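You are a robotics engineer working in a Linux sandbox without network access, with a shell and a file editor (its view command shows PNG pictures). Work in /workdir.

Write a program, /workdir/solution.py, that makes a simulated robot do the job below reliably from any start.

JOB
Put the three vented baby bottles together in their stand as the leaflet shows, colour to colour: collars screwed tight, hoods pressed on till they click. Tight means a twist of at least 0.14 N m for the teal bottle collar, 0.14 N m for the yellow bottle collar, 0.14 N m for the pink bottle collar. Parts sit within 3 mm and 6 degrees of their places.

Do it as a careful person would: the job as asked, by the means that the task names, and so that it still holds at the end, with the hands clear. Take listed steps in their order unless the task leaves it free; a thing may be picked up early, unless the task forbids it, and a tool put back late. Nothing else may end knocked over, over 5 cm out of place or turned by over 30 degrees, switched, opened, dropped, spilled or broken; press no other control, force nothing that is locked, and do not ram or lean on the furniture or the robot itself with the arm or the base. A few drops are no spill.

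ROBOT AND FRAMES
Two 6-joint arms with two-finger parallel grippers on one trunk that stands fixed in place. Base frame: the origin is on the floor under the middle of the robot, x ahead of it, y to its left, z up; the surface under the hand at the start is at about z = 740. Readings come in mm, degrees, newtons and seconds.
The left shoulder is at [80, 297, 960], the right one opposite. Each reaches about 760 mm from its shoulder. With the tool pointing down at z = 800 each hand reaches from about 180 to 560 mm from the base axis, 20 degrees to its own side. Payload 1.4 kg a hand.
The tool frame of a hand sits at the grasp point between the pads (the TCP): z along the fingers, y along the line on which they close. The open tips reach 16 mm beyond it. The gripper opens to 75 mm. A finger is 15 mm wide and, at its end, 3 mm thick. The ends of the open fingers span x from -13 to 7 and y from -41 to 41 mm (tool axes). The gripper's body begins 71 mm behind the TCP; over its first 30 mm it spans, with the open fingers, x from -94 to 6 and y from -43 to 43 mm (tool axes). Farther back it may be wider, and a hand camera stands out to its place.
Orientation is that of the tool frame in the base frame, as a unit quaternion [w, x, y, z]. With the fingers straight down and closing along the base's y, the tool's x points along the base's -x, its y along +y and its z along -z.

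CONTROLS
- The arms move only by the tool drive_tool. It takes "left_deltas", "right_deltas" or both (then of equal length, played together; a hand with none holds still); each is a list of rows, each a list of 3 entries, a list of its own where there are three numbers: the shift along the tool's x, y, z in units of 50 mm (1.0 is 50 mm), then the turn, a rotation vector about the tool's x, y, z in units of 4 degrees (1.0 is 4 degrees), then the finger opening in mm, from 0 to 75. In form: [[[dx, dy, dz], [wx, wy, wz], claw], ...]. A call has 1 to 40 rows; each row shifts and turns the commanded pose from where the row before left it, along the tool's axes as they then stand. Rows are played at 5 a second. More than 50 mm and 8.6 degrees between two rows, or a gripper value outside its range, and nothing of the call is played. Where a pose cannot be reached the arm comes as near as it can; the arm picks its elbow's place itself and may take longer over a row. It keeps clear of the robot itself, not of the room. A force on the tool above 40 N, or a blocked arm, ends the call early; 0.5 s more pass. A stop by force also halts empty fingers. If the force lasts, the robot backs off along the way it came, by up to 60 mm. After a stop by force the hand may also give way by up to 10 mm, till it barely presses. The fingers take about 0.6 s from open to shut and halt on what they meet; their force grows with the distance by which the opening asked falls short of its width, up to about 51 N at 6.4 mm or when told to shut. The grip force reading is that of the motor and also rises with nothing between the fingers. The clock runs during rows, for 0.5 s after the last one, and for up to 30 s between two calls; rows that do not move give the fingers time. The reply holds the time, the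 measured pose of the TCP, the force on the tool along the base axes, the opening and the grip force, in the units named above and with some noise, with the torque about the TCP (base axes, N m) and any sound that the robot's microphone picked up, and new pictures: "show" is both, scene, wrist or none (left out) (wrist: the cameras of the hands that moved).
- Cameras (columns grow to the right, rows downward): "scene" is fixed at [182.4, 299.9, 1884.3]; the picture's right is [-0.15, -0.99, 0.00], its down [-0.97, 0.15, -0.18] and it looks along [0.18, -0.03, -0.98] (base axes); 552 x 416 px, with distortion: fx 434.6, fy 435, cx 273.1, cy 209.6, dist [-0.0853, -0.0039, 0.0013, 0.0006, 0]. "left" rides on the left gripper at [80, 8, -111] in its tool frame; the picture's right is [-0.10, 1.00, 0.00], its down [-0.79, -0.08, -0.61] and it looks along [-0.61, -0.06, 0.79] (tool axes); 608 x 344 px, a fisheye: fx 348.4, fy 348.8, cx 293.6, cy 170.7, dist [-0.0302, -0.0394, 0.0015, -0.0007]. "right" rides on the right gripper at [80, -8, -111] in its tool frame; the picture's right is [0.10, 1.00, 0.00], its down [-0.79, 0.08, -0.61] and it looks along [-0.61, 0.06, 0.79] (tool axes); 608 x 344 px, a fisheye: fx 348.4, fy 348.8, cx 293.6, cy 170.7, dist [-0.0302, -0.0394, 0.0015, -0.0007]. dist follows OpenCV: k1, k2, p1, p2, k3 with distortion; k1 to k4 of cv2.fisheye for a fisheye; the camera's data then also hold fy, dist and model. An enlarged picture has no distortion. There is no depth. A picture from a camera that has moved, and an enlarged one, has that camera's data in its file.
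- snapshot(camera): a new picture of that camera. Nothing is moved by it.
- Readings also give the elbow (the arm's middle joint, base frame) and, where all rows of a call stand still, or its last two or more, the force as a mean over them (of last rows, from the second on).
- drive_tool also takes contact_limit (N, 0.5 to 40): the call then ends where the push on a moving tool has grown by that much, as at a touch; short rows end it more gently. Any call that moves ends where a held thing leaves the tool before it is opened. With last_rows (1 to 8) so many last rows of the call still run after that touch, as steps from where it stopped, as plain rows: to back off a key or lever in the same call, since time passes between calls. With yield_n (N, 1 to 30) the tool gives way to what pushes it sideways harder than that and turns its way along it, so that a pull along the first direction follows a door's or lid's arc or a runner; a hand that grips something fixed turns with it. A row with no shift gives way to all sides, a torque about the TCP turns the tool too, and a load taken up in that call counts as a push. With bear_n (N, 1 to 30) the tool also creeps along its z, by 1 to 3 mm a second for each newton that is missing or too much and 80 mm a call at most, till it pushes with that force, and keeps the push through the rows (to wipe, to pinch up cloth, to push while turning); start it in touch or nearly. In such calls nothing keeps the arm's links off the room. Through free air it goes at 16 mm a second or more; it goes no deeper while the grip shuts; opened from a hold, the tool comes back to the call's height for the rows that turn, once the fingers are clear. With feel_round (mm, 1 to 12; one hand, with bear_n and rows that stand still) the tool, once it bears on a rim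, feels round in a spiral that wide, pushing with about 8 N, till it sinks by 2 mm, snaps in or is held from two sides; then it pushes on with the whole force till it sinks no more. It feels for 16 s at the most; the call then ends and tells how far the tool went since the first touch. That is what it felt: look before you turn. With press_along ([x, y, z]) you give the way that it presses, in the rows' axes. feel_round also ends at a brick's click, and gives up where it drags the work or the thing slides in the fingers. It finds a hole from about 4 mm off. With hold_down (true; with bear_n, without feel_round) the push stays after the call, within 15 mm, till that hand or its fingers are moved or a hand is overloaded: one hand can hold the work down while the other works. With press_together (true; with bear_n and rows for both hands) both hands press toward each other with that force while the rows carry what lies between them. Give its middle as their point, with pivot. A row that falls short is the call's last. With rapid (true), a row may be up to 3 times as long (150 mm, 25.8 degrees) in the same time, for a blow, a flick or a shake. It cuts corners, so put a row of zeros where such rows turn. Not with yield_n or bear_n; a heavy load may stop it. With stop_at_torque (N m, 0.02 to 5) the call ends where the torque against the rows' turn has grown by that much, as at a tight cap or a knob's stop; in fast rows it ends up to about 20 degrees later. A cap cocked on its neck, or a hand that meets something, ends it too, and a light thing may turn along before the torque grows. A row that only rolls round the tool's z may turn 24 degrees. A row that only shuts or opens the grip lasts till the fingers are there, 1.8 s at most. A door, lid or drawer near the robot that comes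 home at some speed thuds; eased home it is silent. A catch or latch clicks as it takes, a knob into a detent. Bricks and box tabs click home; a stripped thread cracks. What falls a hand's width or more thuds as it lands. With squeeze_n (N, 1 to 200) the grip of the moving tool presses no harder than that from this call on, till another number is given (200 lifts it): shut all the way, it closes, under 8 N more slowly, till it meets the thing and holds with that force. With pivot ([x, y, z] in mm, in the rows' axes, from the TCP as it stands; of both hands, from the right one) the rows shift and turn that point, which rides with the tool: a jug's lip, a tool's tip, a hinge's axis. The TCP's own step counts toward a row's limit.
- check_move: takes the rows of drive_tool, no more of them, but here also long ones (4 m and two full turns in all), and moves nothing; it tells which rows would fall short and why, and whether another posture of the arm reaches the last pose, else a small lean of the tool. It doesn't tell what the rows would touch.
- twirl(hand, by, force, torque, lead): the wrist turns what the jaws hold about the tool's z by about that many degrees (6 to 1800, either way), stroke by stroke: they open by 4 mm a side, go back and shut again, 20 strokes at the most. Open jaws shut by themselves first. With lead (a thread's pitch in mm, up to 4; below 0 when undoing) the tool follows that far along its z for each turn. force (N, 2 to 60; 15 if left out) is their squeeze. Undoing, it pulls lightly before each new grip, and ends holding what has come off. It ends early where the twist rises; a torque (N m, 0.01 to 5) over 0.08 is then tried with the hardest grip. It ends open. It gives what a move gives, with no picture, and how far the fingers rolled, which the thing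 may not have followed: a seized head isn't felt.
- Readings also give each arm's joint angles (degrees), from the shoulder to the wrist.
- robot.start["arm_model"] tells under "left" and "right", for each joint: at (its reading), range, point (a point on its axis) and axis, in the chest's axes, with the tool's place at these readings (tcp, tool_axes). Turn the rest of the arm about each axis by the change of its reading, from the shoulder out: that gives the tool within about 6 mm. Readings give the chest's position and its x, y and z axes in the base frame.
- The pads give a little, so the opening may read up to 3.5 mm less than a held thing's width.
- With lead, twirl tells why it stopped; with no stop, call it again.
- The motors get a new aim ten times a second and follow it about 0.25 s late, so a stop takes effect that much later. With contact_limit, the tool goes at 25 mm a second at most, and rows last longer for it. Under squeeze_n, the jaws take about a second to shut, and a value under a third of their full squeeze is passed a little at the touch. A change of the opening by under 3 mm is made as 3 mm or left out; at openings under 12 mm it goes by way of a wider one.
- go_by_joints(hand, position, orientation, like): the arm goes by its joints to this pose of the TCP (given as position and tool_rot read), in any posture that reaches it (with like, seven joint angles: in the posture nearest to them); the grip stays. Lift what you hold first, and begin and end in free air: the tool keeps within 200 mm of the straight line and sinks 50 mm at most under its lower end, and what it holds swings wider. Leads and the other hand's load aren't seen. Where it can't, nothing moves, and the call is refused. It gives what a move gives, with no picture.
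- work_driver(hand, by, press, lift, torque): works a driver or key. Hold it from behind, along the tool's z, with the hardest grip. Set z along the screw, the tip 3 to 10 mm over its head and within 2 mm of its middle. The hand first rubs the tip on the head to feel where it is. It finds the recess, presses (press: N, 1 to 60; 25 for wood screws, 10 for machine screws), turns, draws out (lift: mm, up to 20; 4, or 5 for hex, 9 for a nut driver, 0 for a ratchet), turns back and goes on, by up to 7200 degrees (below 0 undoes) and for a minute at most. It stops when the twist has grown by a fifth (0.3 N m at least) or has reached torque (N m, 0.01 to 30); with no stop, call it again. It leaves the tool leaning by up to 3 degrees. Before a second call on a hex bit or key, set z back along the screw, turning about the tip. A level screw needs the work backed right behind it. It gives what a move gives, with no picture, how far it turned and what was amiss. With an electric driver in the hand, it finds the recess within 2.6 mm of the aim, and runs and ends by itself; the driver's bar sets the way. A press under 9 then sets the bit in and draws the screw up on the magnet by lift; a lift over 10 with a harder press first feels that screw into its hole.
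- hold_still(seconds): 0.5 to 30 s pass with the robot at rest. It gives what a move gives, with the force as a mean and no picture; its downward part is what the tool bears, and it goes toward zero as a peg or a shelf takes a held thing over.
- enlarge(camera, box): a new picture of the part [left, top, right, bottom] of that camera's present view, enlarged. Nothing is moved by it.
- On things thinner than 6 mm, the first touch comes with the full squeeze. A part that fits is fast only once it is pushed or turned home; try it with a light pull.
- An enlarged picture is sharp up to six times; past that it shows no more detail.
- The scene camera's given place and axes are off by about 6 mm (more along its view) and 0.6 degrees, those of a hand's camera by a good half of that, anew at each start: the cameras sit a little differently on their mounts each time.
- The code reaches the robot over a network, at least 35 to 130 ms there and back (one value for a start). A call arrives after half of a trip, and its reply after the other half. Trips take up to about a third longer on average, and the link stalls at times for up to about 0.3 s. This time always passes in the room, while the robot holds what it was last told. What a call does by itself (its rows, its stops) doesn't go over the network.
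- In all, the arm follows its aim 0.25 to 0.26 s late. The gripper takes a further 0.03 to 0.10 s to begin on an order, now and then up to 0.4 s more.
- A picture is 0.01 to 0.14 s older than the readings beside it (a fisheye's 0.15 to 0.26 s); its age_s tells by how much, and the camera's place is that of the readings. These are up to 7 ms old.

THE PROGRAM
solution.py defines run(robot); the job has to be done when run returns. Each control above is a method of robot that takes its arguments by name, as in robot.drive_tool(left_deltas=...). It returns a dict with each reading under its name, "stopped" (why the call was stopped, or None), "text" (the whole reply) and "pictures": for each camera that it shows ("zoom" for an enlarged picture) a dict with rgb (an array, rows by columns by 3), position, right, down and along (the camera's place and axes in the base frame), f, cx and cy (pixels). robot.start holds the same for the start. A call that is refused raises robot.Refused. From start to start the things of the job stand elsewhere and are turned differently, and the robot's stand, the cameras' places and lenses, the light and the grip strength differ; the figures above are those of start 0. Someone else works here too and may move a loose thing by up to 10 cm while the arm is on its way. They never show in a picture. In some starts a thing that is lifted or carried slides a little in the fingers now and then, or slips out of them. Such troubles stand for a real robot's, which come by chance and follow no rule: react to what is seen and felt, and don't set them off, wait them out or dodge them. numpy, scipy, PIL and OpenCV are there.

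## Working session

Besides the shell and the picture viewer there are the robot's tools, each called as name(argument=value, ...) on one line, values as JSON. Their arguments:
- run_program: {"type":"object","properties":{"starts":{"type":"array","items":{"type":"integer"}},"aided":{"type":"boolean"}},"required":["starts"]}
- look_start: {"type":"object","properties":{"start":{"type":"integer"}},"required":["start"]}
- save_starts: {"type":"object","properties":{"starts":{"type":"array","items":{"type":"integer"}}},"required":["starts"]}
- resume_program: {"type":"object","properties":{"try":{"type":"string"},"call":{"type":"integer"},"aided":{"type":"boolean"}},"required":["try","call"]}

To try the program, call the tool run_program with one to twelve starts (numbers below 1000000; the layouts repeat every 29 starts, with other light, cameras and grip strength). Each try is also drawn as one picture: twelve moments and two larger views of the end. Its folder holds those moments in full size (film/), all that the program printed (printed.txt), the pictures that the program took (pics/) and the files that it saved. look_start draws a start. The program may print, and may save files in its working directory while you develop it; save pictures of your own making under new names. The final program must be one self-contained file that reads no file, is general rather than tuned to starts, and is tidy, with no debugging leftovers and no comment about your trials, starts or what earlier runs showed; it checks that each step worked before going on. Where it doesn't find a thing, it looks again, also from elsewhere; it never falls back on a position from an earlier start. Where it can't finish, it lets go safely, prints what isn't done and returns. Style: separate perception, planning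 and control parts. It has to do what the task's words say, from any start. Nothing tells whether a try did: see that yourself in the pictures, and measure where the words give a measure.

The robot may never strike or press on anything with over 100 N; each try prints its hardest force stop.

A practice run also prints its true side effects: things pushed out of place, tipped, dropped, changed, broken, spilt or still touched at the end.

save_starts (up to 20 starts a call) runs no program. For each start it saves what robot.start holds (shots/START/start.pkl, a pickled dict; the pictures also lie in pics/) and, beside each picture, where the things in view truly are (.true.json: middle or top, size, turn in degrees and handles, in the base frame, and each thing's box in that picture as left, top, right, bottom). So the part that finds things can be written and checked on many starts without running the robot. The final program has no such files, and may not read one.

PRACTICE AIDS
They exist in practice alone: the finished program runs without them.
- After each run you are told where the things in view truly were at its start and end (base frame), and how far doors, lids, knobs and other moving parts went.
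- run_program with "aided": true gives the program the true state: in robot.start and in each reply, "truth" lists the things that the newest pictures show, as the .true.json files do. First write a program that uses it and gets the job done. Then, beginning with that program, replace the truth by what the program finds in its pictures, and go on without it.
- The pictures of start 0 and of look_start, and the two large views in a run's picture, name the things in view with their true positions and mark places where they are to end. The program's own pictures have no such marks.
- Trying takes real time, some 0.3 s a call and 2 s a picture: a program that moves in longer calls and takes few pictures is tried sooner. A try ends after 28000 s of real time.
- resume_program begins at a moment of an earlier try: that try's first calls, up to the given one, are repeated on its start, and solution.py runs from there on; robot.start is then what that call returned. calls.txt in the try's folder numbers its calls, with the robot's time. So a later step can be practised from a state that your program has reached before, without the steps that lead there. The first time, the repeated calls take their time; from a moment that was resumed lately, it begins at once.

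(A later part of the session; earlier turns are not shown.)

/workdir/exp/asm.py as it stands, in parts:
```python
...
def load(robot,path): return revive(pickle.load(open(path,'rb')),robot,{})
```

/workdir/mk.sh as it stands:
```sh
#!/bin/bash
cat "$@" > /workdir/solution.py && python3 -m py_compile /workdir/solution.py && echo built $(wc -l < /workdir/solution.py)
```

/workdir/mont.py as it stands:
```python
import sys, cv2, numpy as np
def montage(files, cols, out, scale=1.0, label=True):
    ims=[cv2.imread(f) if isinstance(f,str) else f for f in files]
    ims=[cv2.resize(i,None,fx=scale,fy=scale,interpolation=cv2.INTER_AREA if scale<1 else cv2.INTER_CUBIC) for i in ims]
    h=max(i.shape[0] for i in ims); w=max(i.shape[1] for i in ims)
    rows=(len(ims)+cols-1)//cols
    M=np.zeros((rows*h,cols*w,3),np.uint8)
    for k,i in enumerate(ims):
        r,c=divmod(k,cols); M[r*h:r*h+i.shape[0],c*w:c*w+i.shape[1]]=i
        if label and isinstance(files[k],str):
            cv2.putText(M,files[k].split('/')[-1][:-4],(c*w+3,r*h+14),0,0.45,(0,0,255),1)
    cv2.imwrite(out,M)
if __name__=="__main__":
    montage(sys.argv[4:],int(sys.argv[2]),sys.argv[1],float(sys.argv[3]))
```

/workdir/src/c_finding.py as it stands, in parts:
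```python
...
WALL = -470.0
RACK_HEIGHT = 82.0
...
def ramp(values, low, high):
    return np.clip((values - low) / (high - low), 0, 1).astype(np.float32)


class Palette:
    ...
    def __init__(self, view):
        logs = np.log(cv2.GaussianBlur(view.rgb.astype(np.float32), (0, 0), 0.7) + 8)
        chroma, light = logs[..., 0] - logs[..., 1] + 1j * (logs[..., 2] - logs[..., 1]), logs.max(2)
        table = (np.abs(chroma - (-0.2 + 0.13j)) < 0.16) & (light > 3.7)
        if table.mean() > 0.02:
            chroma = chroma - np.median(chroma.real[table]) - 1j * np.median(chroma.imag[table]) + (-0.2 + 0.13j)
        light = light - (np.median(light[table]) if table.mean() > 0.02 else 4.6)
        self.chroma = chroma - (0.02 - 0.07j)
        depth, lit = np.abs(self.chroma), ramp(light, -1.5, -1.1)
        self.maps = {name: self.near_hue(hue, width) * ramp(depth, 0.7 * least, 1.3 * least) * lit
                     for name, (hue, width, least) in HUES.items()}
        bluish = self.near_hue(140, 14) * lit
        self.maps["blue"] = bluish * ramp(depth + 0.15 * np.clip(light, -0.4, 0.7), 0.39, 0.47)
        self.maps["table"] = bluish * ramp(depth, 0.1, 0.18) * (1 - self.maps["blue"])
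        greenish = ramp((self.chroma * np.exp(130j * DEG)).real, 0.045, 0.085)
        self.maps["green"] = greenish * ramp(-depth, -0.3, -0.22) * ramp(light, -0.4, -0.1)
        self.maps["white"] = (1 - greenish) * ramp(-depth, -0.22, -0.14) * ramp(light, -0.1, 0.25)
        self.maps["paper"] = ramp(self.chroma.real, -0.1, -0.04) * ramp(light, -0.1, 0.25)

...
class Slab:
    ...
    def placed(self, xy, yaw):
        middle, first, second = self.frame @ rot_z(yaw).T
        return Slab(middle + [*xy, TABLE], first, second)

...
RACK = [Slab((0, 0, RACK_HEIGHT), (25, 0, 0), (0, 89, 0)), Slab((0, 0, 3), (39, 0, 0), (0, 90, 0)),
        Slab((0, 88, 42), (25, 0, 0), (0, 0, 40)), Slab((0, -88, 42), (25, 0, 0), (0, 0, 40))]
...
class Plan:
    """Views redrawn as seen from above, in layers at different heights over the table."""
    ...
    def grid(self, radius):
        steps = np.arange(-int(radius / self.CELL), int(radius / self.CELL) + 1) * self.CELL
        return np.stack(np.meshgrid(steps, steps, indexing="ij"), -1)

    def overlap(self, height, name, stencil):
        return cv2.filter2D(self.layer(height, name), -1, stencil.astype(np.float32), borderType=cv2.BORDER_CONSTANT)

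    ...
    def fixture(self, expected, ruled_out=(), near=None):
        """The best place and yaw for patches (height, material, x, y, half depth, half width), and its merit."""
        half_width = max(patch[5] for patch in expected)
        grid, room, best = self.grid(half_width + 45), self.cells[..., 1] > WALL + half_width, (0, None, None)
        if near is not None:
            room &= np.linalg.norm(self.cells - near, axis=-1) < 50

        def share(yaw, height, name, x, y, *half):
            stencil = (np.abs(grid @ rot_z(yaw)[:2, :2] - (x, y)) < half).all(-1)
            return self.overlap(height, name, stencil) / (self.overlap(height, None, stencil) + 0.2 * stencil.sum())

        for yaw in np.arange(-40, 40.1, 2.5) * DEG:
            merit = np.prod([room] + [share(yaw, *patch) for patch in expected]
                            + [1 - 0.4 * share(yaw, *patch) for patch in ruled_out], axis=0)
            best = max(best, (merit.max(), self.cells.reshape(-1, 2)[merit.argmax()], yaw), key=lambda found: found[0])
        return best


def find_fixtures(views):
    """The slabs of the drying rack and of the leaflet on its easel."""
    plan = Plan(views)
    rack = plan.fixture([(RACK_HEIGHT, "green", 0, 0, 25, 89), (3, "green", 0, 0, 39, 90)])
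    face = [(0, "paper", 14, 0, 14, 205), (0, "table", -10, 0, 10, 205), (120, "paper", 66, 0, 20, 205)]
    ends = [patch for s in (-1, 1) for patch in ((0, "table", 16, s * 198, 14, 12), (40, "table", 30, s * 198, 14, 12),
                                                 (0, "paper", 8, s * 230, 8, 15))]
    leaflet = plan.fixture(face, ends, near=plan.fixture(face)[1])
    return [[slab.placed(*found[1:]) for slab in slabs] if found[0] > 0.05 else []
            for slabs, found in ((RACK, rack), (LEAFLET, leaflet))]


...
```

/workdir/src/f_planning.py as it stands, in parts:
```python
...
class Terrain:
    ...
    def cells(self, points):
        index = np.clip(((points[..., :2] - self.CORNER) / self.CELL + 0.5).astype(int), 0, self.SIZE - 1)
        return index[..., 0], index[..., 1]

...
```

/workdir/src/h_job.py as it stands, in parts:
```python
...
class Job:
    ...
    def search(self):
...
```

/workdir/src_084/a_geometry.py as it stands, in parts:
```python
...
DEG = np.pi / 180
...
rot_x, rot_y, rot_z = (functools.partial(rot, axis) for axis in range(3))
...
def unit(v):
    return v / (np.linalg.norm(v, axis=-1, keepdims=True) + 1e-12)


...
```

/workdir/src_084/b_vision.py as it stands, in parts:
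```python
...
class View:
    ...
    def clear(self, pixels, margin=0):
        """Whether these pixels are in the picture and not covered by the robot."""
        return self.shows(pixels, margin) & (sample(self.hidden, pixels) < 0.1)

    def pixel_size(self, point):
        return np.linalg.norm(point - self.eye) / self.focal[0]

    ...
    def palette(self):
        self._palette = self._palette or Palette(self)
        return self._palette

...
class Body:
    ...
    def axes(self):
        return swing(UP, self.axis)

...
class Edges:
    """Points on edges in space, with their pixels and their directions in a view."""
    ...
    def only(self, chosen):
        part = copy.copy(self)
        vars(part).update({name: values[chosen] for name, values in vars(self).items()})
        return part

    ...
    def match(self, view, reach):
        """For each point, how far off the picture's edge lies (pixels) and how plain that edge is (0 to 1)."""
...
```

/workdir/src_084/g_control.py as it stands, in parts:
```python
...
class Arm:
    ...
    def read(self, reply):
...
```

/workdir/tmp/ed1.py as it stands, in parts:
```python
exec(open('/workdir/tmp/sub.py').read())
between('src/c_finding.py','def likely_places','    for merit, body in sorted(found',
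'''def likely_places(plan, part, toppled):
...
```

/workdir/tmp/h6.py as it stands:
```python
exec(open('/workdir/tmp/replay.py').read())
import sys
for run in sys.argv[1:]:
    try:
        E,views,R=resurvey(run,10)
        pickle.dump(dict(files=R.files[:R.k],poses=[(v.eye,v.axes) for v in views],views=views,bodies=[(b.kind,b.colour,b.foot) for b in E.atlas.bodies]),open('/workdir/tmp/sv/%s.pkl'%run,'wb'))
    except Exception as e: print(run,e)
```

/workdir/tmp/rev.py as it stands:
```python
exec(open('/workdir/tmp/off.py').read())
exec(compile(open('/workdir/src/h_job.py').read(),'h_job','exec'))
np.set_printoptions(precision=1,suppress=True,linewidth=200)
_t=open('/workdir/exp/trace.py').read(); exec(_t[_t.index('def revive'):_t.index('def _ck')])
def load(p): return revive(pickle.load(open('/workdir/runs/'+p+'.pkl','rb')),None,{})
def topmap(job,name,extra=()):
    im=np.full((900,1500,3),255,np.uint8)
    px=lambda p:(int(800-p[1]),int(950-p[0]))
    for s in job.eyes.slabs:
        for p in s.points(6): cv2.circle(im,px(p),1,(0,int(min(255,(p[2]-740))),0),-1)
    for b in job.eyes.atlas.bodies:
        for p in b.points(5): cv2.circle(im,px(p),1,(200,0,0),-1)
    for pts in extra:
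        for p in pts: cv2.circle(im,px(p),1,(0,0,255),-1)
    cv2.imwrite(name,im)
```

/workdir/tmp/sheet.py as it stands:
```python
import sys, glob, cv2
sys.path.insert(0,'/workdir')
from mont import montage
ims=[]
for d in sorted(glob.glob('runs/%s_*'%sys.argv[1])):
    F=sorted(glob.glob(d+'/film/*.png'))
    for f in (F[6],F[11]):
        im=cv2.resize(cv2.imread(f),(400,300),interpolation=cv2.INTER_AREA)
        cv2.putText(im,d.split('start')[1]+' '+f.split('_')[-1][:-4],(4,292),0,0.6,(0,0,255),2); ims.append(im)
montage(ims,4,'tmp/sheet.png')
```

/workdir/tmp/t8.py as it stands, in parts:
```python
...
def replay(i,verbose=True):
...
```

View /workdir/tmp/m.png

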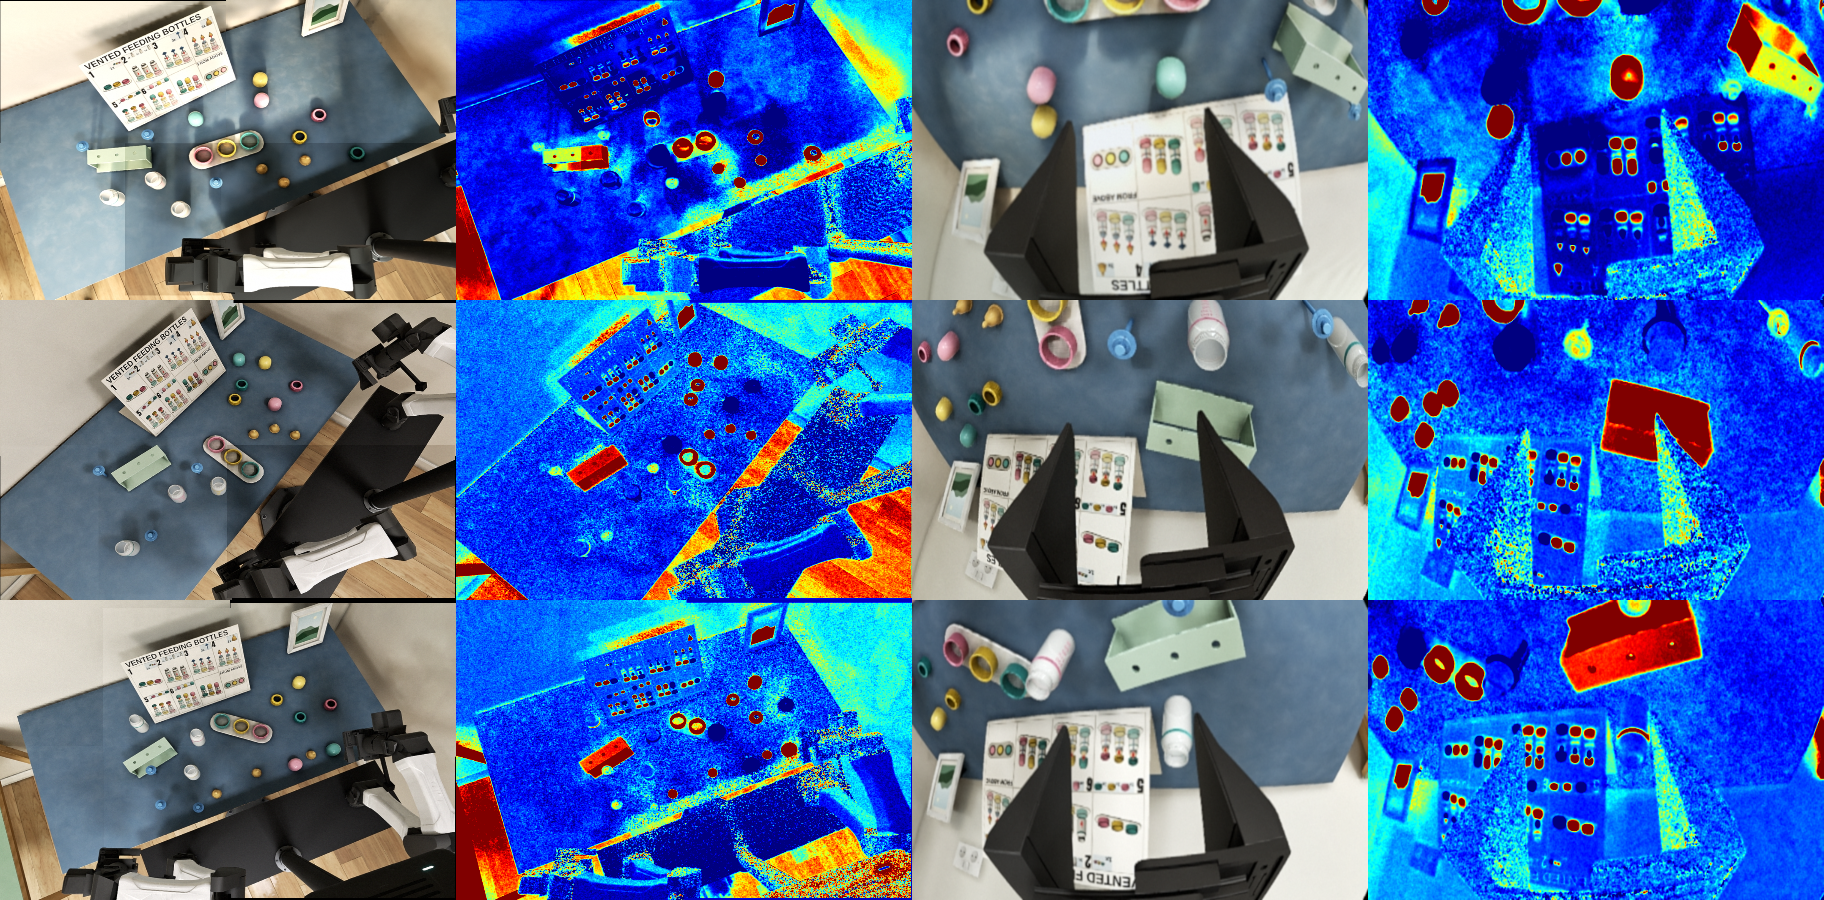

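```bash
cd /workdir; while pgrep -f tmp/h6.py >/dev/null; do sleep 2; done; cat tmp/h6.log; ls tmp/sv | wc -l; cat > tmp/h8.py <<'E'
exec(open('/workdir/tmp/replay.py').read())
import sys
def score(views,xy,yaw):
    m,a,b=RACK[0].placed(xy,yaw).frame; t=np.linspace(-.95,.95,20)[:,None]
    P=np.vstack([m+a+t*b,m-a+t*b,m+b+t*a,m-b+t*a]); T=unit(np.vstack([0*t+b]*2+[0*t+a]*2)); s=[]
    for v in views:
        e=Edges(v,P,T,T,np.ones(80,bool)); ok=v.clear(e.pixels,4)&((P-v.eye)@v.axes[:,2]>20)
        if ok.sum()>20:
            e=e.only(ok); o,w=e.match(v,6); s+=list((np.abs(o)*v.pixel_size(m)<3)*w)
    return np.mean(s)
for f in sys.argv[1:]:
    views=pickle.load(open(f,'rb'))['views']; out=[]
    for k,(lo,hi) in enumerate(((.045,.085),(.02,.055),(.01,.04))):
        plan=Plan(views)
        for v,maps in zip(views,plan.maps):
            p=v.palette(); g=(p.chroma*np.exp(130j*DEG)).real
            logs=np.log(cv2.GaussianBlur(v.rgb.astype(np.float32),(0,0),0.7)+8); ch=logs[...,0]-logs[...,1]+1j*(logs[...,2]-logs[...,1]); light=logs.max(2)
            table=(np.abs(ch-(-0.2+0.13j))<0.16)&(light>3.7); light=light-(np.median(light[table]) if table.mean()>.02 else 4.6)
            maps['green']=(ramp(g,lo,hi)*ramp(-np.abs(p.chroma),-.3,-.22)*ramp(light,-.4,-.1)*((1-maps['table']) if k else 1)).astype(np.float32)
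        m,xy,yaw=plan.fixture([(RACK_HEIGHT,"green",0,0,25,89),(3,"green",0,0,39,90)])
        out.append('m%.2f %s %5.1f e%.2f'%(m,xy,yaw/DEG,score(views,xy,yaw)))
    print(f.split('/')[-1][:-4].ljust(16),' | '.join(out),flush=True)
E
export OMP_NUM_THREADS=1 OPENBLAS_NUM_THREADS=1; time (ls tmp/sv/*.pkl | xargs -n10 -P2 python3 tmp/h8.py)
```

```text
063_start777001 list index out of range
062_start777001 list index out of range
18
072_start120542  m0.74 [624. 480.]   0.0 e0.84 | m0.80 [624. 480.]   0.0 e0.84 | m0.82 [624. 480.]   0.0 e0.84
084_start270280  m0.17 [531. 519.] -27.5 e0.20 | m0.62 [549. 570.] -20.0 e0.76 | m0.76 [549. 573.] -20.0 e0.80
072_start215059  m0.61 [669. 330.] -17.5 e0.34 | m0.65 [669. 330.] -17.5 e0.34 | m0.66 [669. 333.] -17.5 e0.31
084_start279097  m0.77 [477. 360.]   0.0 e0.79 | m0.85 [477. 363.]   0.0 e0.83 | m0.85 [480. 363.]   0.0 e0.75
072_start540223  m0.55 [525. 489.]   0.0 e0.80 | m0.80 [525. 489.]   0.0 e0.80 | m0.84 [525. 489.]   0.0 e0.80
084_start47410   m0.81 [651. 339.] -15.0 e0.73 | m0.85 [651. 339.] -15.0 e0.73 | m0.86 [651. 339.] -15.0 e0.73
072_start551312  m0.73 [564. 333.] -10.0 e0.84 | m0.79 [564. 333.] -10.0 e0.84 | m0.80 [564. 333.] -10.0 e0.84
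084_start623373  m0.68 [603. 480.]   0.0 e0.85 | m0.78 [606. 483.]   0.0 e0.87 | m0.80 [606. 483.]   0.0 e0.87
072_start556906  m0.77 [633. 306.]   0.0 e0.55 | m0.89 [630. 306.]   0.0 e0.61 | m0.90 [630. 309.]   0.0 e0.69
084_start670585  m0.29 [159. 549.]  22.5 e0.17 | m0.66 [624. 465.]   0.0 e0.77 | m0.76 [621. 465.]   0.0 e0.80
072_start599117  m0.65 [513. 411.]   0.0 e0.86 | m0.80 [513. 411.]   0.0 e0.86 | m0.81 [513. 411.]   0.0 e0.86
084_start711212  m0.64 [498. 297.]  12.5 e0.92 | m0.74 [498. 297.]  12.5 e0.92 | m0.77 [498. 297.]  12.5 e0.92
072_start602172  m0.77 [510. 285.]  15.0 e0.77 | m0.80 [513. 285.]  15.0 e0.68 | m0.80 [513. 285.]  15.0 e0.68
084_start933596  m0.45 [561. 381.]   0.0 e0.47 | m0.73 [564. 384.]   0.0 e0.75 | m0.80 [564. 387.]   0.0 e0.76
072_start61698   m0.84 [483. 372.]   0.0 e0.82 | m0.85 [483. 372.]   0.0 e0.82 | m0.85 [483. 372.]   0.0 e0.82
084_start970622  m0.77 [609. 435.]  -5.0 e0.74 | m0.86 [612. 435.]  -5.0 e0.77 | m0.87 [612. 435.]  -5.0 e0.77
073_start215059  m0.59 [657. 333.] -17.5 e0.28 | m0.63 [660. 336.] -17.5 e0.35 | m0.64 [660. 336.] -17.5 e0.35
073_start551312  m0.73 [564. 333.] -10.0 e0.87 | m0.79 [564. 333.] -10.0 e0.87 | m0.81 [564. 333.] -10.0 e0.87
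real	0m45.598s
user	1m18.294s
sys	0m2.570s
```

```bash
cd /workdir; python3 - <<'E'
p='src/c_finding.py'; s=open(p).read()
old=s[s.index('        greenish = ramp('):s.index('        self.maps["paper"]')]
new='''        greenness = (self.chroma * np.exp(130j * DEG)).real
        pale = ramp(-depth, -0.3, -0.22) * ramp(light, -0.4, -0.1) * (1 - self.maps["table"])
        self.maps["green"] = ramp(greenness, 0.012, 0.045) * pale
        self.maps["white"] = ramp(-greenness, -0.085, -0.045) * ramp(-depth, -0.22, -0.14) * ramp(light, -0.1, 0.25)
'''
s=s.replace(old,new)
s=s.replace('''    rack = plan.fixture([(RACK_HEIGHT, "green", 0, 0, 25, 89), (3, "green", 0, 0, 39, 90)])
''','''    decks = [(RACK_HEIGHT, "green", 0, 0, 25, 89), (3, "green", 0, 0, 39, 90)]
    around = [patch for s in (-1, 1) for patch in ((42, "green", s * 90, 0, 15, 60), (42, "green", 0, s * 122, 30, 10))]
    rack = plan.fixture(decks, near=plan.fixture(decks, around)[1])
''')
open(p,'w').write(s)
E
grep -n "^def ramp" -A3 src/a_geometry.py; cat > tmp/h9.py <<'E'
exec(open('/workdir/tmp/h8.py').read().split('for f in sys.argv')[0])
import time
for f in sys.argv[1:]:
    views=pickle.load(open(f,'rb'))['views']
    for v in views: v._palette=None
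    out=[]
    for vs in (views[:1],views):
        t=time.time(); r=find_fixtures(vs)[0]; m,a,b=r[0].frame; yaw=np.arctan2(a[1],a[0])
        out.append('%s %5.1f e%.2f %.1fs'%(m[:2],yaw/DEG,score(views,m[:2],yaw),time.time()-t))
    print(f.split('/')[-1][:-4].ljust(16),int(f[:-4].split('start')[1])%29,' | '.join(out),views[0].palette().maps['green'].dtype,flush=True)
E
export OMP_NUM_THREADS=1 OPENBLAS_NUM_THREADS=1; ls tmp/sv/084*.pkl | xargs -n4 -P2 python3 tmp/h9.py
cat > exp/options.py <<'E'
STOP_SETBACKS=3
STOP_AT='teat'
E
./dev.sh; grep -n "STOP_" exp/trace.py | head; python3 -c "print(270280%29, 29*14001, 29*23457)"
ls -d runs/06[01]*start* runs/071*start* runs/076*start* | xargs -n1 basename > tmp/list; (nice xargs -a tmp/list -n1 -P1 python3 tmp/h6.py > tmp/h6.log 2>&1 &)
```

```text
084_start270280  0 [549. 570.] -20.0 e0.76 8.8s | [549. 570.] -20.0 e0.76 9.4s float32
084_start670585  18 [624. 465.]   0.0 e0.77 8.8s | [624. 465.]   0.0 e0.77 9.5s float32
084_start279097  1 [483. 363.]   0.0 e0.64 8.5s | [480. 363.]   0.0 e0.75 9.1s float32
084_start711212  16 [498. 297.]  12.5 e0.92 8.4s | [498. 297.]  12.5 e0.92 9.2s float32
084_start933596  28 [561. 387.]  -2.5 e0.69 8.9s | [564. 387.]   0.0 e0.76 9.8s float32
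084_start47410   24 [663. 339.] -15.0 e0.37 8.7s | [651. 339.] -15.0 e0.73 10.0s float32
084_start623373  18 [603. 486.]   0.0 e0.74 8.4s | [606. 483.]   0.0 e0.87 9.1s float32
084_start970622  21 [615. 435.]  -5.0 e0.70 9.0s | [612. 435.]  -5.0 e0.77 9.9s float32
built 2646
137:    if step==STOP_AT or _S['n']>STOP_N or _S.get('setbacks',0)>=STOP_SETBACKS: raise KeyboardInterrupt
139:RESUME=STOP_AT=RESUMES=PATCH=None; STOP_N=1150; STOP_SETBACKS=99
0 406029 680253
```

run_program(starts=[270280,406029])

```text
start 270280: the program ran to its end; ended at 415 s after 208 calls; force stops 0; side effects: none; picture: runs/085_start270280/film.png
truly, at the start (base frame, mm): bottle stand middle [444.0, 245.0, 756.0], turned 85.0 degrees; teal vented bottle middle [423.0, 639.0, 794.0], turned 60.0 degrees; vent tube middle [626.0, 656.0, 783.0], turned 173.0 degrees; latex teat middle [300.0, 27.0, 760.0], turned 37.0 degrees; yellow vented bottle middle [299.0, 465.0, 794.0], turned 74.0 degrees; vent tube middle [582.0, 455.0, 783.0], turned 102.0 degrees; latex teat middle [329.0, 170.0, 760.0], turned -167.0 degrees; pink vented bottle middle [424.0, 497.0, 794.0], turned -78.0 degrees; vent tube middle [335.0, 330.0, 783.0], turned -121.0 degrees; latex teat middle [255.0, 128.0, 760.0], turned 61.0 degrees; teal bottle collar middle [252.0, -136.0, 750.0], turned -161.0 degrees; teal teat hood middle [594.0, 290.0, 762.0], turned -146.0 degrees; yellow bottle collar middle [385.0, 6.0, 750.0], turned -10.0 degrees; yellow teat hood middle [650.0, 23.0, 762.0], turned 76.0 degrees; pink bottle collar middle [436.0, -94.0, 750.0], turned -128.0 degrees; pink teat hood middle [570.0, 56.0, 762.0], turned -10.0 degrees
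truly, at the end (base frame, mm): bottle stand middle [444.0, 245.0, 756.0], turned 85.0 degrees; teal vented bottle middle [437.0, 165.0, 802.0], turned -50.0 degrees; vent tube middle [437.0, 164.0, 827.0], turned 130.0 degrees; latex teat middle [300.0, 27.0, 760.0], turned 37.0 degrees; yellow vented bottle middle [444.0, 245.0, 802.0], turned -22.0 degrees; vent tube middle [443.0, 245.0, 827.0], turned 91.0 degrees; latex teat middle [329.0, 170.0, 760.0], turned -167.0 degrees; pink vented bottle middle [450.0, 324.0, 802.0], turned -99.0 degrees; vent tube middle [451.0, 324.0, 827.0], turned -122.0 degrees; latex teat middle [255.0, 128.0, 760.0], turned 61.0 degrees; teal bottle collar middle [252.0, -136.0, 750.0], turned -161.0 degrees; teal teat hood middle [594.0, 290.0, 762.0], turned -146.0 degrees; yellow bottle collar middle [385.0, 6.0, 750.0], turned -10.0 degrees; yellow teat hood middle [650.0, 23.0, 762.0], turned 76.0 degrees; pink bottle collar middle [436.0, -94.0, 750.0], turned -128.0 degrees; pink teat hood middle [570.0, 56.0, 762.0], turned -10.0 degrees
Not done: teal teat, yellow teat, pink teat, teal collar, yellow collar, pink collar, teal hood, yellow hood, pink hood.

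start 406029: the program ran to its end; ended at 370 s after 187 calls; force stops 0; side effects: none; picture: runs/085_start406029/film.png
truly, at the start (base frame, mm): bottle stand middle [444.0, 245.0, 756.0], turned 85.0 degrees; teal vented bottle middle [423.0, 639.0, 794.0], turned 60.0 degrees; vent tube middle [626.0, 656.0, 783.0], turned 173.0 degrees; latex teat middle [300.0, 27.0, 760.0], turned 37.0 degrees; yellow vented bottle middle [299.0, 465.0, 794.0], turned 74.0 degrees; vent tube middle [582.0, 455.0, 783.0], turned 102.0 degrees; latex teat middle [329.0, 170.0, 760.0], turned -167.0 degrees; pink vented bottle middle [424.0, 497.0, 794.0], turned -78.0 degrees; vent tube middle [335.0, 330.0, 783.0], turned -121.0 degrees; latex teat middle [255.0, 128.0, 760.0], turned 61.0 degrees; teal bottle collar middle [252.0, -136.0, 750.0], turned -161.0 degrees; teal teat hood middle [594.0, 290.0, 762.0], turned -146.0 degrees; yellow bottle collar middle [385.0, 6.0, 750.0], turned -10.0 degrees; yellow teat hood middle [650.0, 23.0, 762.0], turned 76.0 degrees; pink bottle collar middle [436.0, -94.0, 750.0], turned -128.0 degrees; pink teat hood middle [570.0, 56.0, 762.0], turned -10.0 degrees
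truly, at the end (base frame, mm): bottle stand middle [444.0, 245.0, 756.0], turned 85.0 degrees; teal vented bottle middle [437.0, 166.0, 802.0], turned -48.0 degrees; vent tube middle [436.0, 166.0, 827.0], turned 132.0 degrees; latex teat middle [300.0, 27.0, 760.0], turned 37.0 degrees; yellow vented bottle middle [444.0, 245.0, 802.0], turned -20.0 degrees; vent tube middle [444.0, 246.0, 827.0], turned 75.0 degrees; latex teat middle [329.0, 170.0, 760.0], turned -167.0 degrees; pink vented bottle middle [452.0, 325.0, 802.0], turned -103.0 degrees; vent tube middle [452.0, 325.0, 827.0], turned -127.0 degrees; latex teat middle [255.0, 128.0, 760.0], turned 61.0 degrees; teal bottle collar middle [252.0, -136.0, 750.0], turned -161.0 degrees; teal teat hood middle [594.0, 290.0, 762.0], turned -146.0 degrees; yellow bottle collar middle [385.0, 6.0, 750.0], turned -10.0 degrees; yellow teat hood middle [650.0, 23.0, 762.0], turned 76.0 degrees; pink bottle collar middle [436.0, -94.0, 750.0], turned -128.0 degrees; pink teat hood middle [570.0, 56.0, 762.0], turned -10.0 degrees
Not done: teal teat, yellow teat, pink teat, teal collar, yellow collar, pink collar, teal hood, yellow hood, pink hood.
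```

```bash
cd /workdir; for r in 085_start270280 085_start406029; do echo $r; awk '/PICK Move.* vent@\[6/{f=1} f' runs/$r/log.txt | cut -c1-170; done; ls tmp/sv | wc -l; pgrep -f tmp/h6.py; F=$(for r in 085_start270280 085_start406029; do awk '/PICK Move.* vent@\[6/{f=1} f' runs/$r/log.txt | grep "reloc vent" | head -3 | awk -v r=$r '{printf "runs/%s/v%04d.jpg ", r, substr($1,2)}'; done); echo $F; python3 mont.py tmp/m.png 3 1 $F
```

```text
085_start270280
#171 339s  PICK Move(23 left vent@[625.  658.  739.9] lean55 )
#178 354s   reloc vent q0.60 n52 ray/side/up [ 1.2  0.1 -1.3] elbow 71 
#180 356s   reloc vent q0.55 n49 ray/side/up [1.8 1.2 0. ] elbow 64 
#182 361s   settle x1 step mm [-0.3  0.4 -1.7]
#183 361s   reloc vent q0.77 n44 ray/side/up [ 1.2 -0.8  0.2] elbow 58 
#185 366s   gap 13.0 crept [ 0.1  0.1 -0.2]
#186 368s  INSERT left teal well@[436.4 166.9 739.7]
#188 374s   held q [70 67 69 54 70] d [ 0.2 -0.2 -0.4] ang 0.6 
#190 379s   held q [71 60 55 71 56] d [-0.1 -0.2  0.4] ang 0.3 
#190 379s   sight vent lean 55 est [-0.6  0.1 87. ] tilt [-0.2  0.1] q71
#192 383s   held q [71 62 66 71 49] d [-0.  -0.1  0.1] ang 0.1 
#192 383s   locate teal bottle q0.58 n110 d [ 1.5 -0.4  0.6] 
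#192 383s   sight vent lean 55 est [-1.2 -0.8 11.9] tilt [-0.2  0.4] q71
#194 389s     fine [-0.4 12.2  0.6] q [-21.2   2.5 140.8 -18.5  -5.5  -6.6] F [ 0.4  0.8 -1.1] M [0. 0. 0.]
#194 389s   settle x2 step mm [-0.4 12.2  0.6]
#195 389s   locate teal bottle q0.58 n104 d [ 1.2 -1.3  0.7] 
#195 389s   sight vent lean 55 est [ 3.7  1.2 15.9] tilt [-1.5  0.5] q78
#197 394s     fine [-0.6 11.8  2.4] q [-21.4   2.5 140.8 -18.8  -5.6  -6.6] F [-0.2  0.7 -0.7] M [ 0. -0. -0.]
#198 396s     fine [-1.3 11.6  1.3] q [-21.3   2.5 140.7 -18.5  -5.5  -6.6] F [-0.5  0.2 -0.3] M [-0. -0.  0.]
#199 398s     fine [ 0.9 11.8 -1.2] q [-21.6   2.5 140.7 -17.9  -5.6  -6.6] F [-0.9  0.5 -1.1] M [-0. -1.  0.]
#200 401s     fine [-0.8 11.8 -3.6] q [-21.3   2.5 140.7 -17.3  -5.5  -6.6] F [-0.2  0.  -1.1] M [ 0. -0.  0.]
#201 403s     fine [ 1.4 11.8 -0.2] q [-21.7   2.5 140.7 -18.1  -5.5  -6.6] F [ 0.2 -0.1  0.7] M [ 0. -0.  0.]
#202 406s     fine [-1.9 11.9 -0. ] q [-21.2   2.5 140.7 -18.1  -5.5  -6.6] F [ 0.  -0.6 -0.9] M [-0. -0.  0.]
#203 408s   settle x8 step mm [ 0.8 11.9  0. ]
#205 410s   sight vent lean 55 est [ 0.6 -0.4 -0.6] tilt [1.2 0.1] q79
#205 410s   lowered True F [-1.5  1.1  0.8]
#208 415s   onseat vent q0.81 n68 d [ 0.4 -0.7 -0.6] ax [0.5 0.7] 
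#208 415s   truth: 
#208 415s  == advance teat cpu 82
#208 415s  >>> Not done: teal teat, yellow teat, pink teat, teal collar, yellow collar, pink collar, teal hood, yellow hood, pink hood.
085_start406029
#159 316s  PICK Move(22 left vent@[622.7 655.2 740.1] lean55 )
#166 332s   reloc vent q0.65 n53 ray/side/up [ 1.1 -0.7 -0.9] elbow 71 
#168 334s   reloc vent q0.59 n46 ray/side/up [1.2 0.3 0.3] elbow 64 
#170 336s   reloc vent q0.85 n41 ray/side/up [0.6 1.7 0.2] elbow 58 
#172 340s   gap 12.9 crept [0.2 0.  0.5]
#173 342s  INSERT left teal well@[433.4 165.7 739.8]
#177 354s   sight vent lean 55 est [ 1.4  0.4 87.5] tilt [-0.7  0.3] q82
#179 358s   sight vent lean 55 est [-0.9  0.3 12.6] tilt [0.1 0. ] q83
#181 363s     fine [-0.6 12.7 -0.3] q [-21.7   2.5 140.  -16.9  -7.1  -8.8] F [-0.4  0.8 -1. ] M [-0. -0. -0.]
#181 363s   settle x2 step mm [-0.6 12.7 -0.3]
#182 363s   sight vent lean 55 est [ 3.  -0.4 15.8] tilt [-1.   0.3] q85
#184 365s   sight vent lean 54 est [ 0.7  0.  -0.5] tilt [ 0.8 -0. ] q78
#184 365s   lowered True F [-1.9  1.2  0.7]
#187 370s   onseat vent q0.84 n76 d [-0.2  0.1 -0.2] ax [-0.1  0.2] 
#187 370s   truth: 
#187 370s  == advance teat cpu 73
#187 370s  >>> Not done: teal teat, yellow teat, pink teat, teal collar, yellow collar, pink collar, teal hood, yellow hood, pink hood.
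36
runs/085_start270280/v0178.jpg runs/085_start270280/v0180.jpg runs/085_start270280/v0183.jpg runs/085_start406029/v0166.jpg runs/085_start406029/v0168.jpg runs/085_start406029/v0170.jpg
```

View /workdir/tmp/m.png

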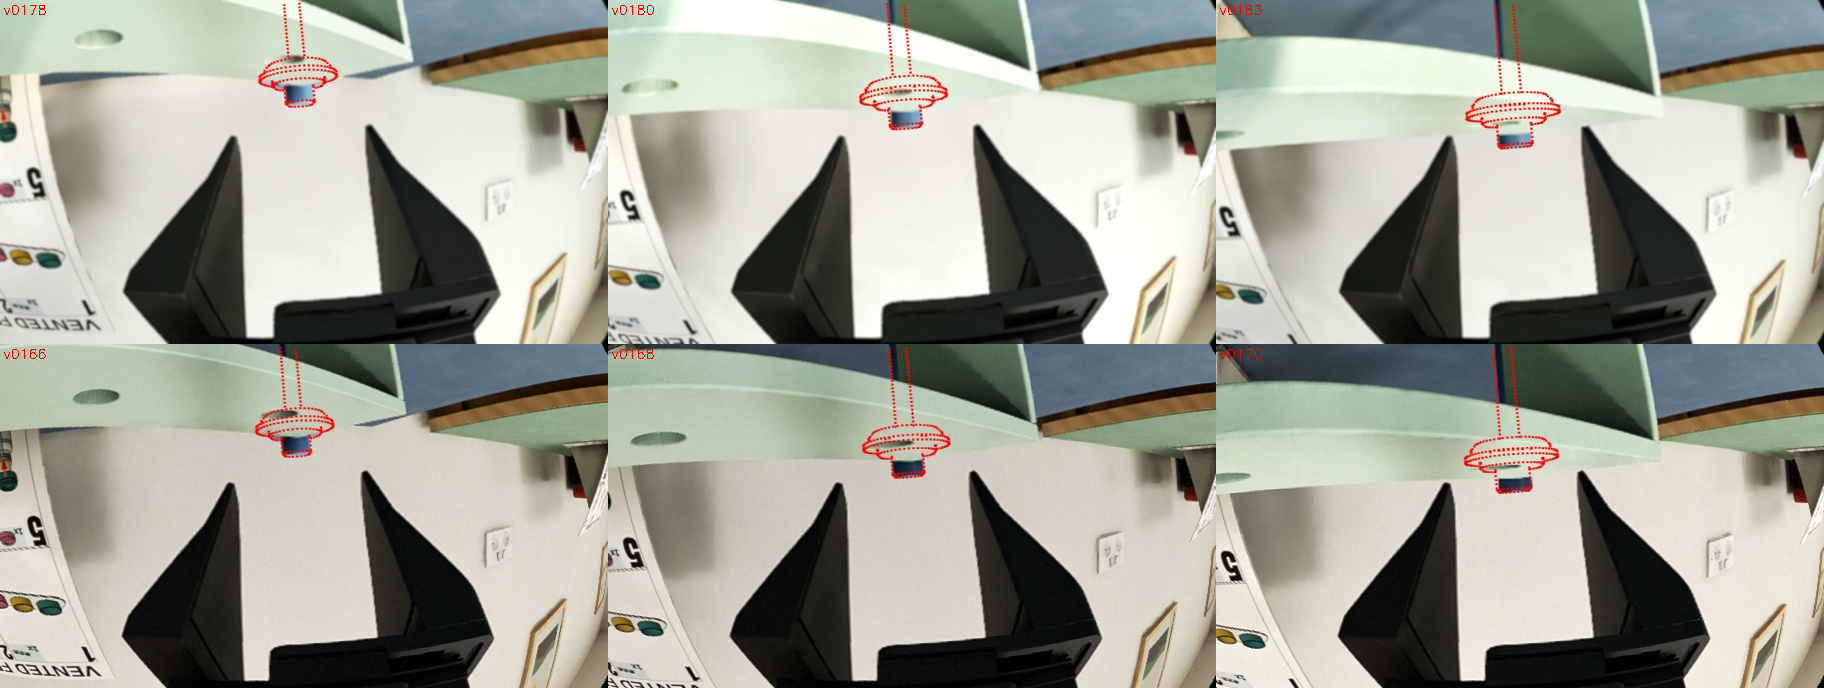

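```bash
cd /workdir; python3 tmp/sheet.py 084; python3 - <<'E'
import glob,random,collections
used={int(d.split('start')[1]) for d in glob.glob('/workdir/runs/*start*')}|{int(d.split('/')[-1]) for d in glob.glob('/workdir/shots/*')}
recent=collections.Counter(int(d.split('start')[1])%29 for d in glob.glob('/workdir/runs/*start*') if d.split('/')[-1][:3] in ('071','072','076','084'))
print(sorted(recent.items())); print('not recent',[l for l in range(29) if l not in recent])
random.seed(86); rest=[l for l in range(29) if l not in recent]; random.shuffle(rest)
out=[]
for l in [0,24]+rest:
    while True:
        n=29*random.randrange(100,34000)+l
        if n not in used: out.append((n,l)); break
print(out)
E
```

```text
[(0, 1), (1, 2), (2, 1), (3, 1), (4, 1), (6, 1), (10, 1), (11, 1), (12, 1), (15, 1), (16, 2), (17, 1), (18, 3), (19, 1), (20, 1), (21, 1), (22, 1), (23, 1), (24, 3), (28, 1)]
not recent [5, 7, 8, 9, 13, 14, 25, 26, 27]
[(197925, 0), (963578, 24), (184975, 13), (780281, 7), (877984, 9), (3488, 8), (406895, 25), (399096, 27), (699013, 26), (121118, 14), (330373, 5)]
```

View /workdir/tmp/sheet.png

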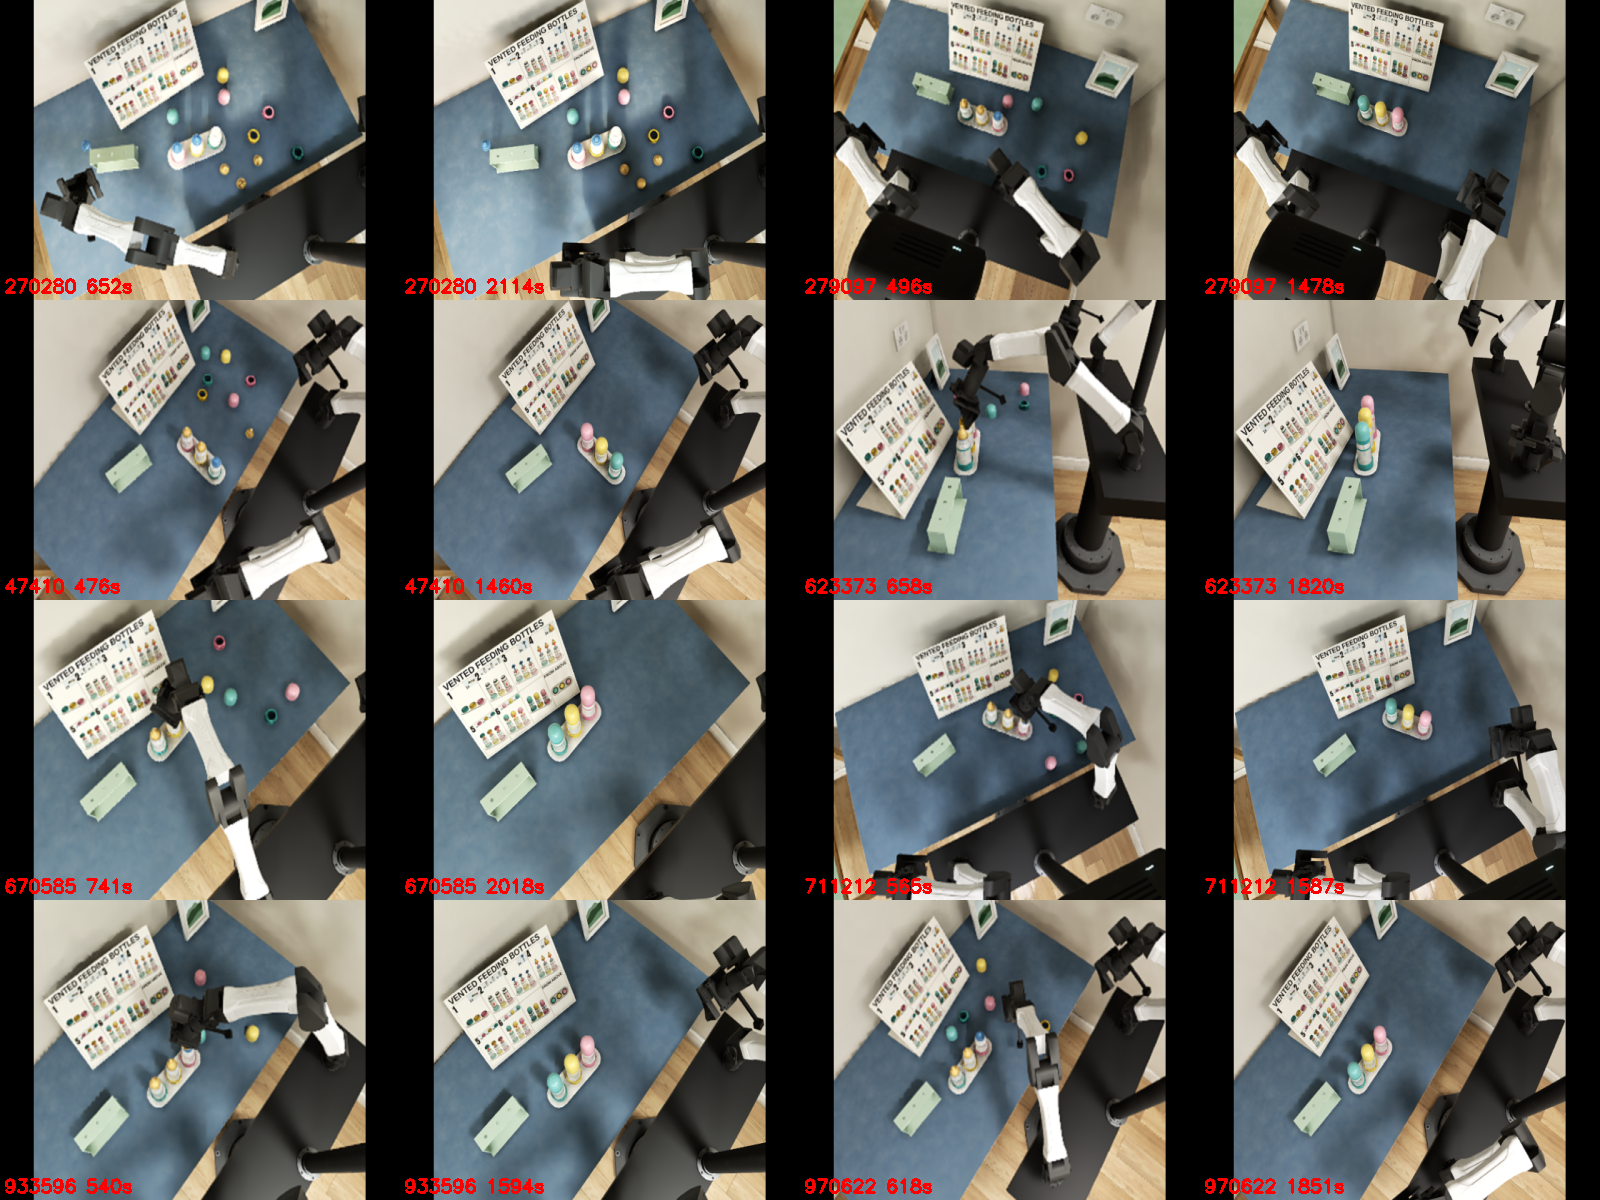

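```bash
cd /workdir; grep -n "WALL" src/*.py | head -4; python3 - <<'E'
p='src/c_finding.py'; s=open(p).read()
old='''        grid, room, best = self.grid(half_width + 45), self.cells[..., 1] > WALL + half_width, (0, None, None)
'''
new='''        grid, best = self.grid(half_width + 45), (0, None, None)
        room = (self.cells > (TABLE_FRONT + 70, WALL + half_width)).all(-1)
'''
assert old in s
open(p,'w').write(s.replace(old,new))
import re,glob
for p in glob.glob('src/*.py'):
    s=open(p).read(); m=re.search(r'^WALL = .*\n',s,re.M)
    if m: open(p,'w').write(s.replace(m[0],'TABLE_FRONT = 200.0\n'+m[0])); print(p,m[0])
E
cat > tmp/h11.py <<'E'
exec(open('/workdir/tmp/h8.py').read().split('for f in sys.argv')[0])
decks = [(RACK_HEIGHT, "green", 0, 0, 25, 89), (3, "green", 0, 0, 39, 90)]
around = [patch for s in (-1, 1) for patch in ((42, "green", s * 90, 0, 15, 60), (42, "green", 0, s * 122, 30, 10))]
for f in sys.argv[1:]:
    views=pickle.load(open(f,'rb'))['views']
    for v in views: v._palette=None
    P=Plan(views); grid=P.grid(135); room=(P.cells>(TABLE_FRONT+70,WALL+90)).all(-1)
    def share(yaw,height,name,x,y,*half):
        st=(np.abs(grid@rot_z(yaw)[:2,:2]-(x,y))<half).all(-1); return P.overlap(height,name,st)/(P.overlap(height,None,st)+.2*st.sum())
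    M=np.max([np.prod([room]+[share(y,*p) for p in decks]+[1-.4*share(y,*p) for p in around],axis=0) for y in np.arange(-40,41,10)*DEG],0)
    xy=P.cells.reshape(-1,2)[M.argmax()]; M2=M*(np.linalg.norm(P.cells-xy,axis=-1)>150)
    print(f.split('/')[-1][:-4].ljust(16),xy,'%.2f'%M.max(),'runner-up',P.cells.reshape(-1,2)[M2.argmax()],'%.2f'%M2.max(),flush=True)
E
export OMP_NUM_THREADS=1 OPENBLAS_NUM_THREADS=1; ls tmp/sv/*.pkl | xargs -n18 -P2 python3 tmp/h11.py; python3 tmp/h9.py tmp/sv/061_start1506.pkl
```

```text
src/c_finding.py:13:WALL = -470.0
src/c_finding.py:195:        grid, room, best = self.grid(half_width + 45), self.cells[..., 1] > WALL + half_width, (0, None, None)
src/f_planning.py:197:        self.eyes, self.arms, self.wall = eyes, arms, WALL
src/c_finding.py WALL = -470.0

061_start1383    [531. 357.] 0.70 runner-up [273. 795.] 0.07
072_start540223  [522. 489.] 0.69 runner-up [567. 633.] 0.04
061_start1414    [564. 333.] 0.70 runner-up [ 837. -102.] 0.04
072_start551312  [564. 333.] 0.69 runner-up [636. 465.] 0.04
061_start1444    [468. 420.] 0.50 runner-up [513. 564.] 0.04
072_start556906  [630. 309.] 0.76 runner-up [732. 798.] 0.16
061_start1474    [639. 330.] 0.75 runner-up [273. 789.] 0.06
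072_start599117  [510. 414.] 0.71 runner-up [ 849. -378.] 0.06
061_start1506    [567. 366.] 0.37 runner-up [ 273. -378.] 0.05
072_start602172  [510. 285.] 0.59 runner-up [282. 798.] 0.14
061_start20011   [468. 369.] 0.65 runner-up [498. 516.] 0.04
072_start61698   [483. 375.] 0.73 runner-up [ 834. -135.] 0.10
061_start345678  [567. 354.] 0.60 runner-up [ 819. -186.] 0.15
073_start215059  [657. 339.] 0.42 runner-up [753. 456.] 0.08
061_start777001  [486. 498.] 0.60 runner-up [ 849. -378.] 0.10
073_start551312  [564. 336.] 0.69 runner-up [636. 468.] 0.04
071_start231606  [597. 429.] 0.45 runner-up [ 840. -165.] 0.07
076_start318328  [630. 327.] 0.76 runner-up [549. 798.] 0.04
071_start400268  [585. 405.] 0.59 runner-up [273. 744.] 0.06
076_start847113  [474. 426.] 0.69 runner-up [ 780. -378.] 0.06
071_start406292  [603. 447.] 0.30 runner-up [273. 798.] 0.14
084_start270280  [546. 570.] 0.50 runner-up [ 849. -330.] 0.08
071_start526525  [453. 375.] 0.70 runner-up [ 849. -183.] 0.07
084_start279097  [477. 366.] 0.71 runner-up [447. 219.] 0.05
071_start59061   [606. 447.] 0.68 runner-up [273. 798.] 0.08
084_start47410   [651. 339.] 0.73 runner-up [273. 750.] 0.05
071_start69285   [486. 495.] 0.42 runner-up [ 849. -369.] 0.08
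084_start623373  [603. 483.] 0.62 runner-up [273. 798.] 0.11
071_start788629  [567. 477.] 0.69 runner-up [537. 330.] 0.07
084_start670585  [621. 465.] 0.61 runner-up [273. 798.] 0.15
071_start89108   [543. 369.] 0.67 runner-up [273. 795.] 0.09
084_start711212  [498. 297.] 0.64 runner-up [645. 798.] 0.12
072_start120542  [624. 483.] 0.67 runner-up [273. 798.] 0.13
084_start933596  [564. 387.] 0.66 runner-up [273. 747.] 0.03
072_start215059  [669. 336.] 0.42 runner-up [765. 453.] 0.08
084_start970622  [612. 438.] 0.75 runner-up [273. 798.] 0.14
061_start1506    27 [567. 369.]  10.0 e0.52 10.5s float32
```

```bash
cd /workdir; : > exp/options.py; ./mk.sh src/[a-z]_*.py; awk 'length>120' solution.py | wc -l; python3 -c "import solution; print(solution.run)"; cp solution.py old/final_086.py; rm -rf src_086; cp -r src src_086; md5sum solution.py; grep -n "open(\|pickle\|imwrite\|truth" solution.py; rm -rf tmp/sv; pgrep -fa tmp/h
```

```text
built 2487
0
<function run at 0x7fd87987f4c0>
0ad34cc3acdf208427137a633f85c240  solution.py
```

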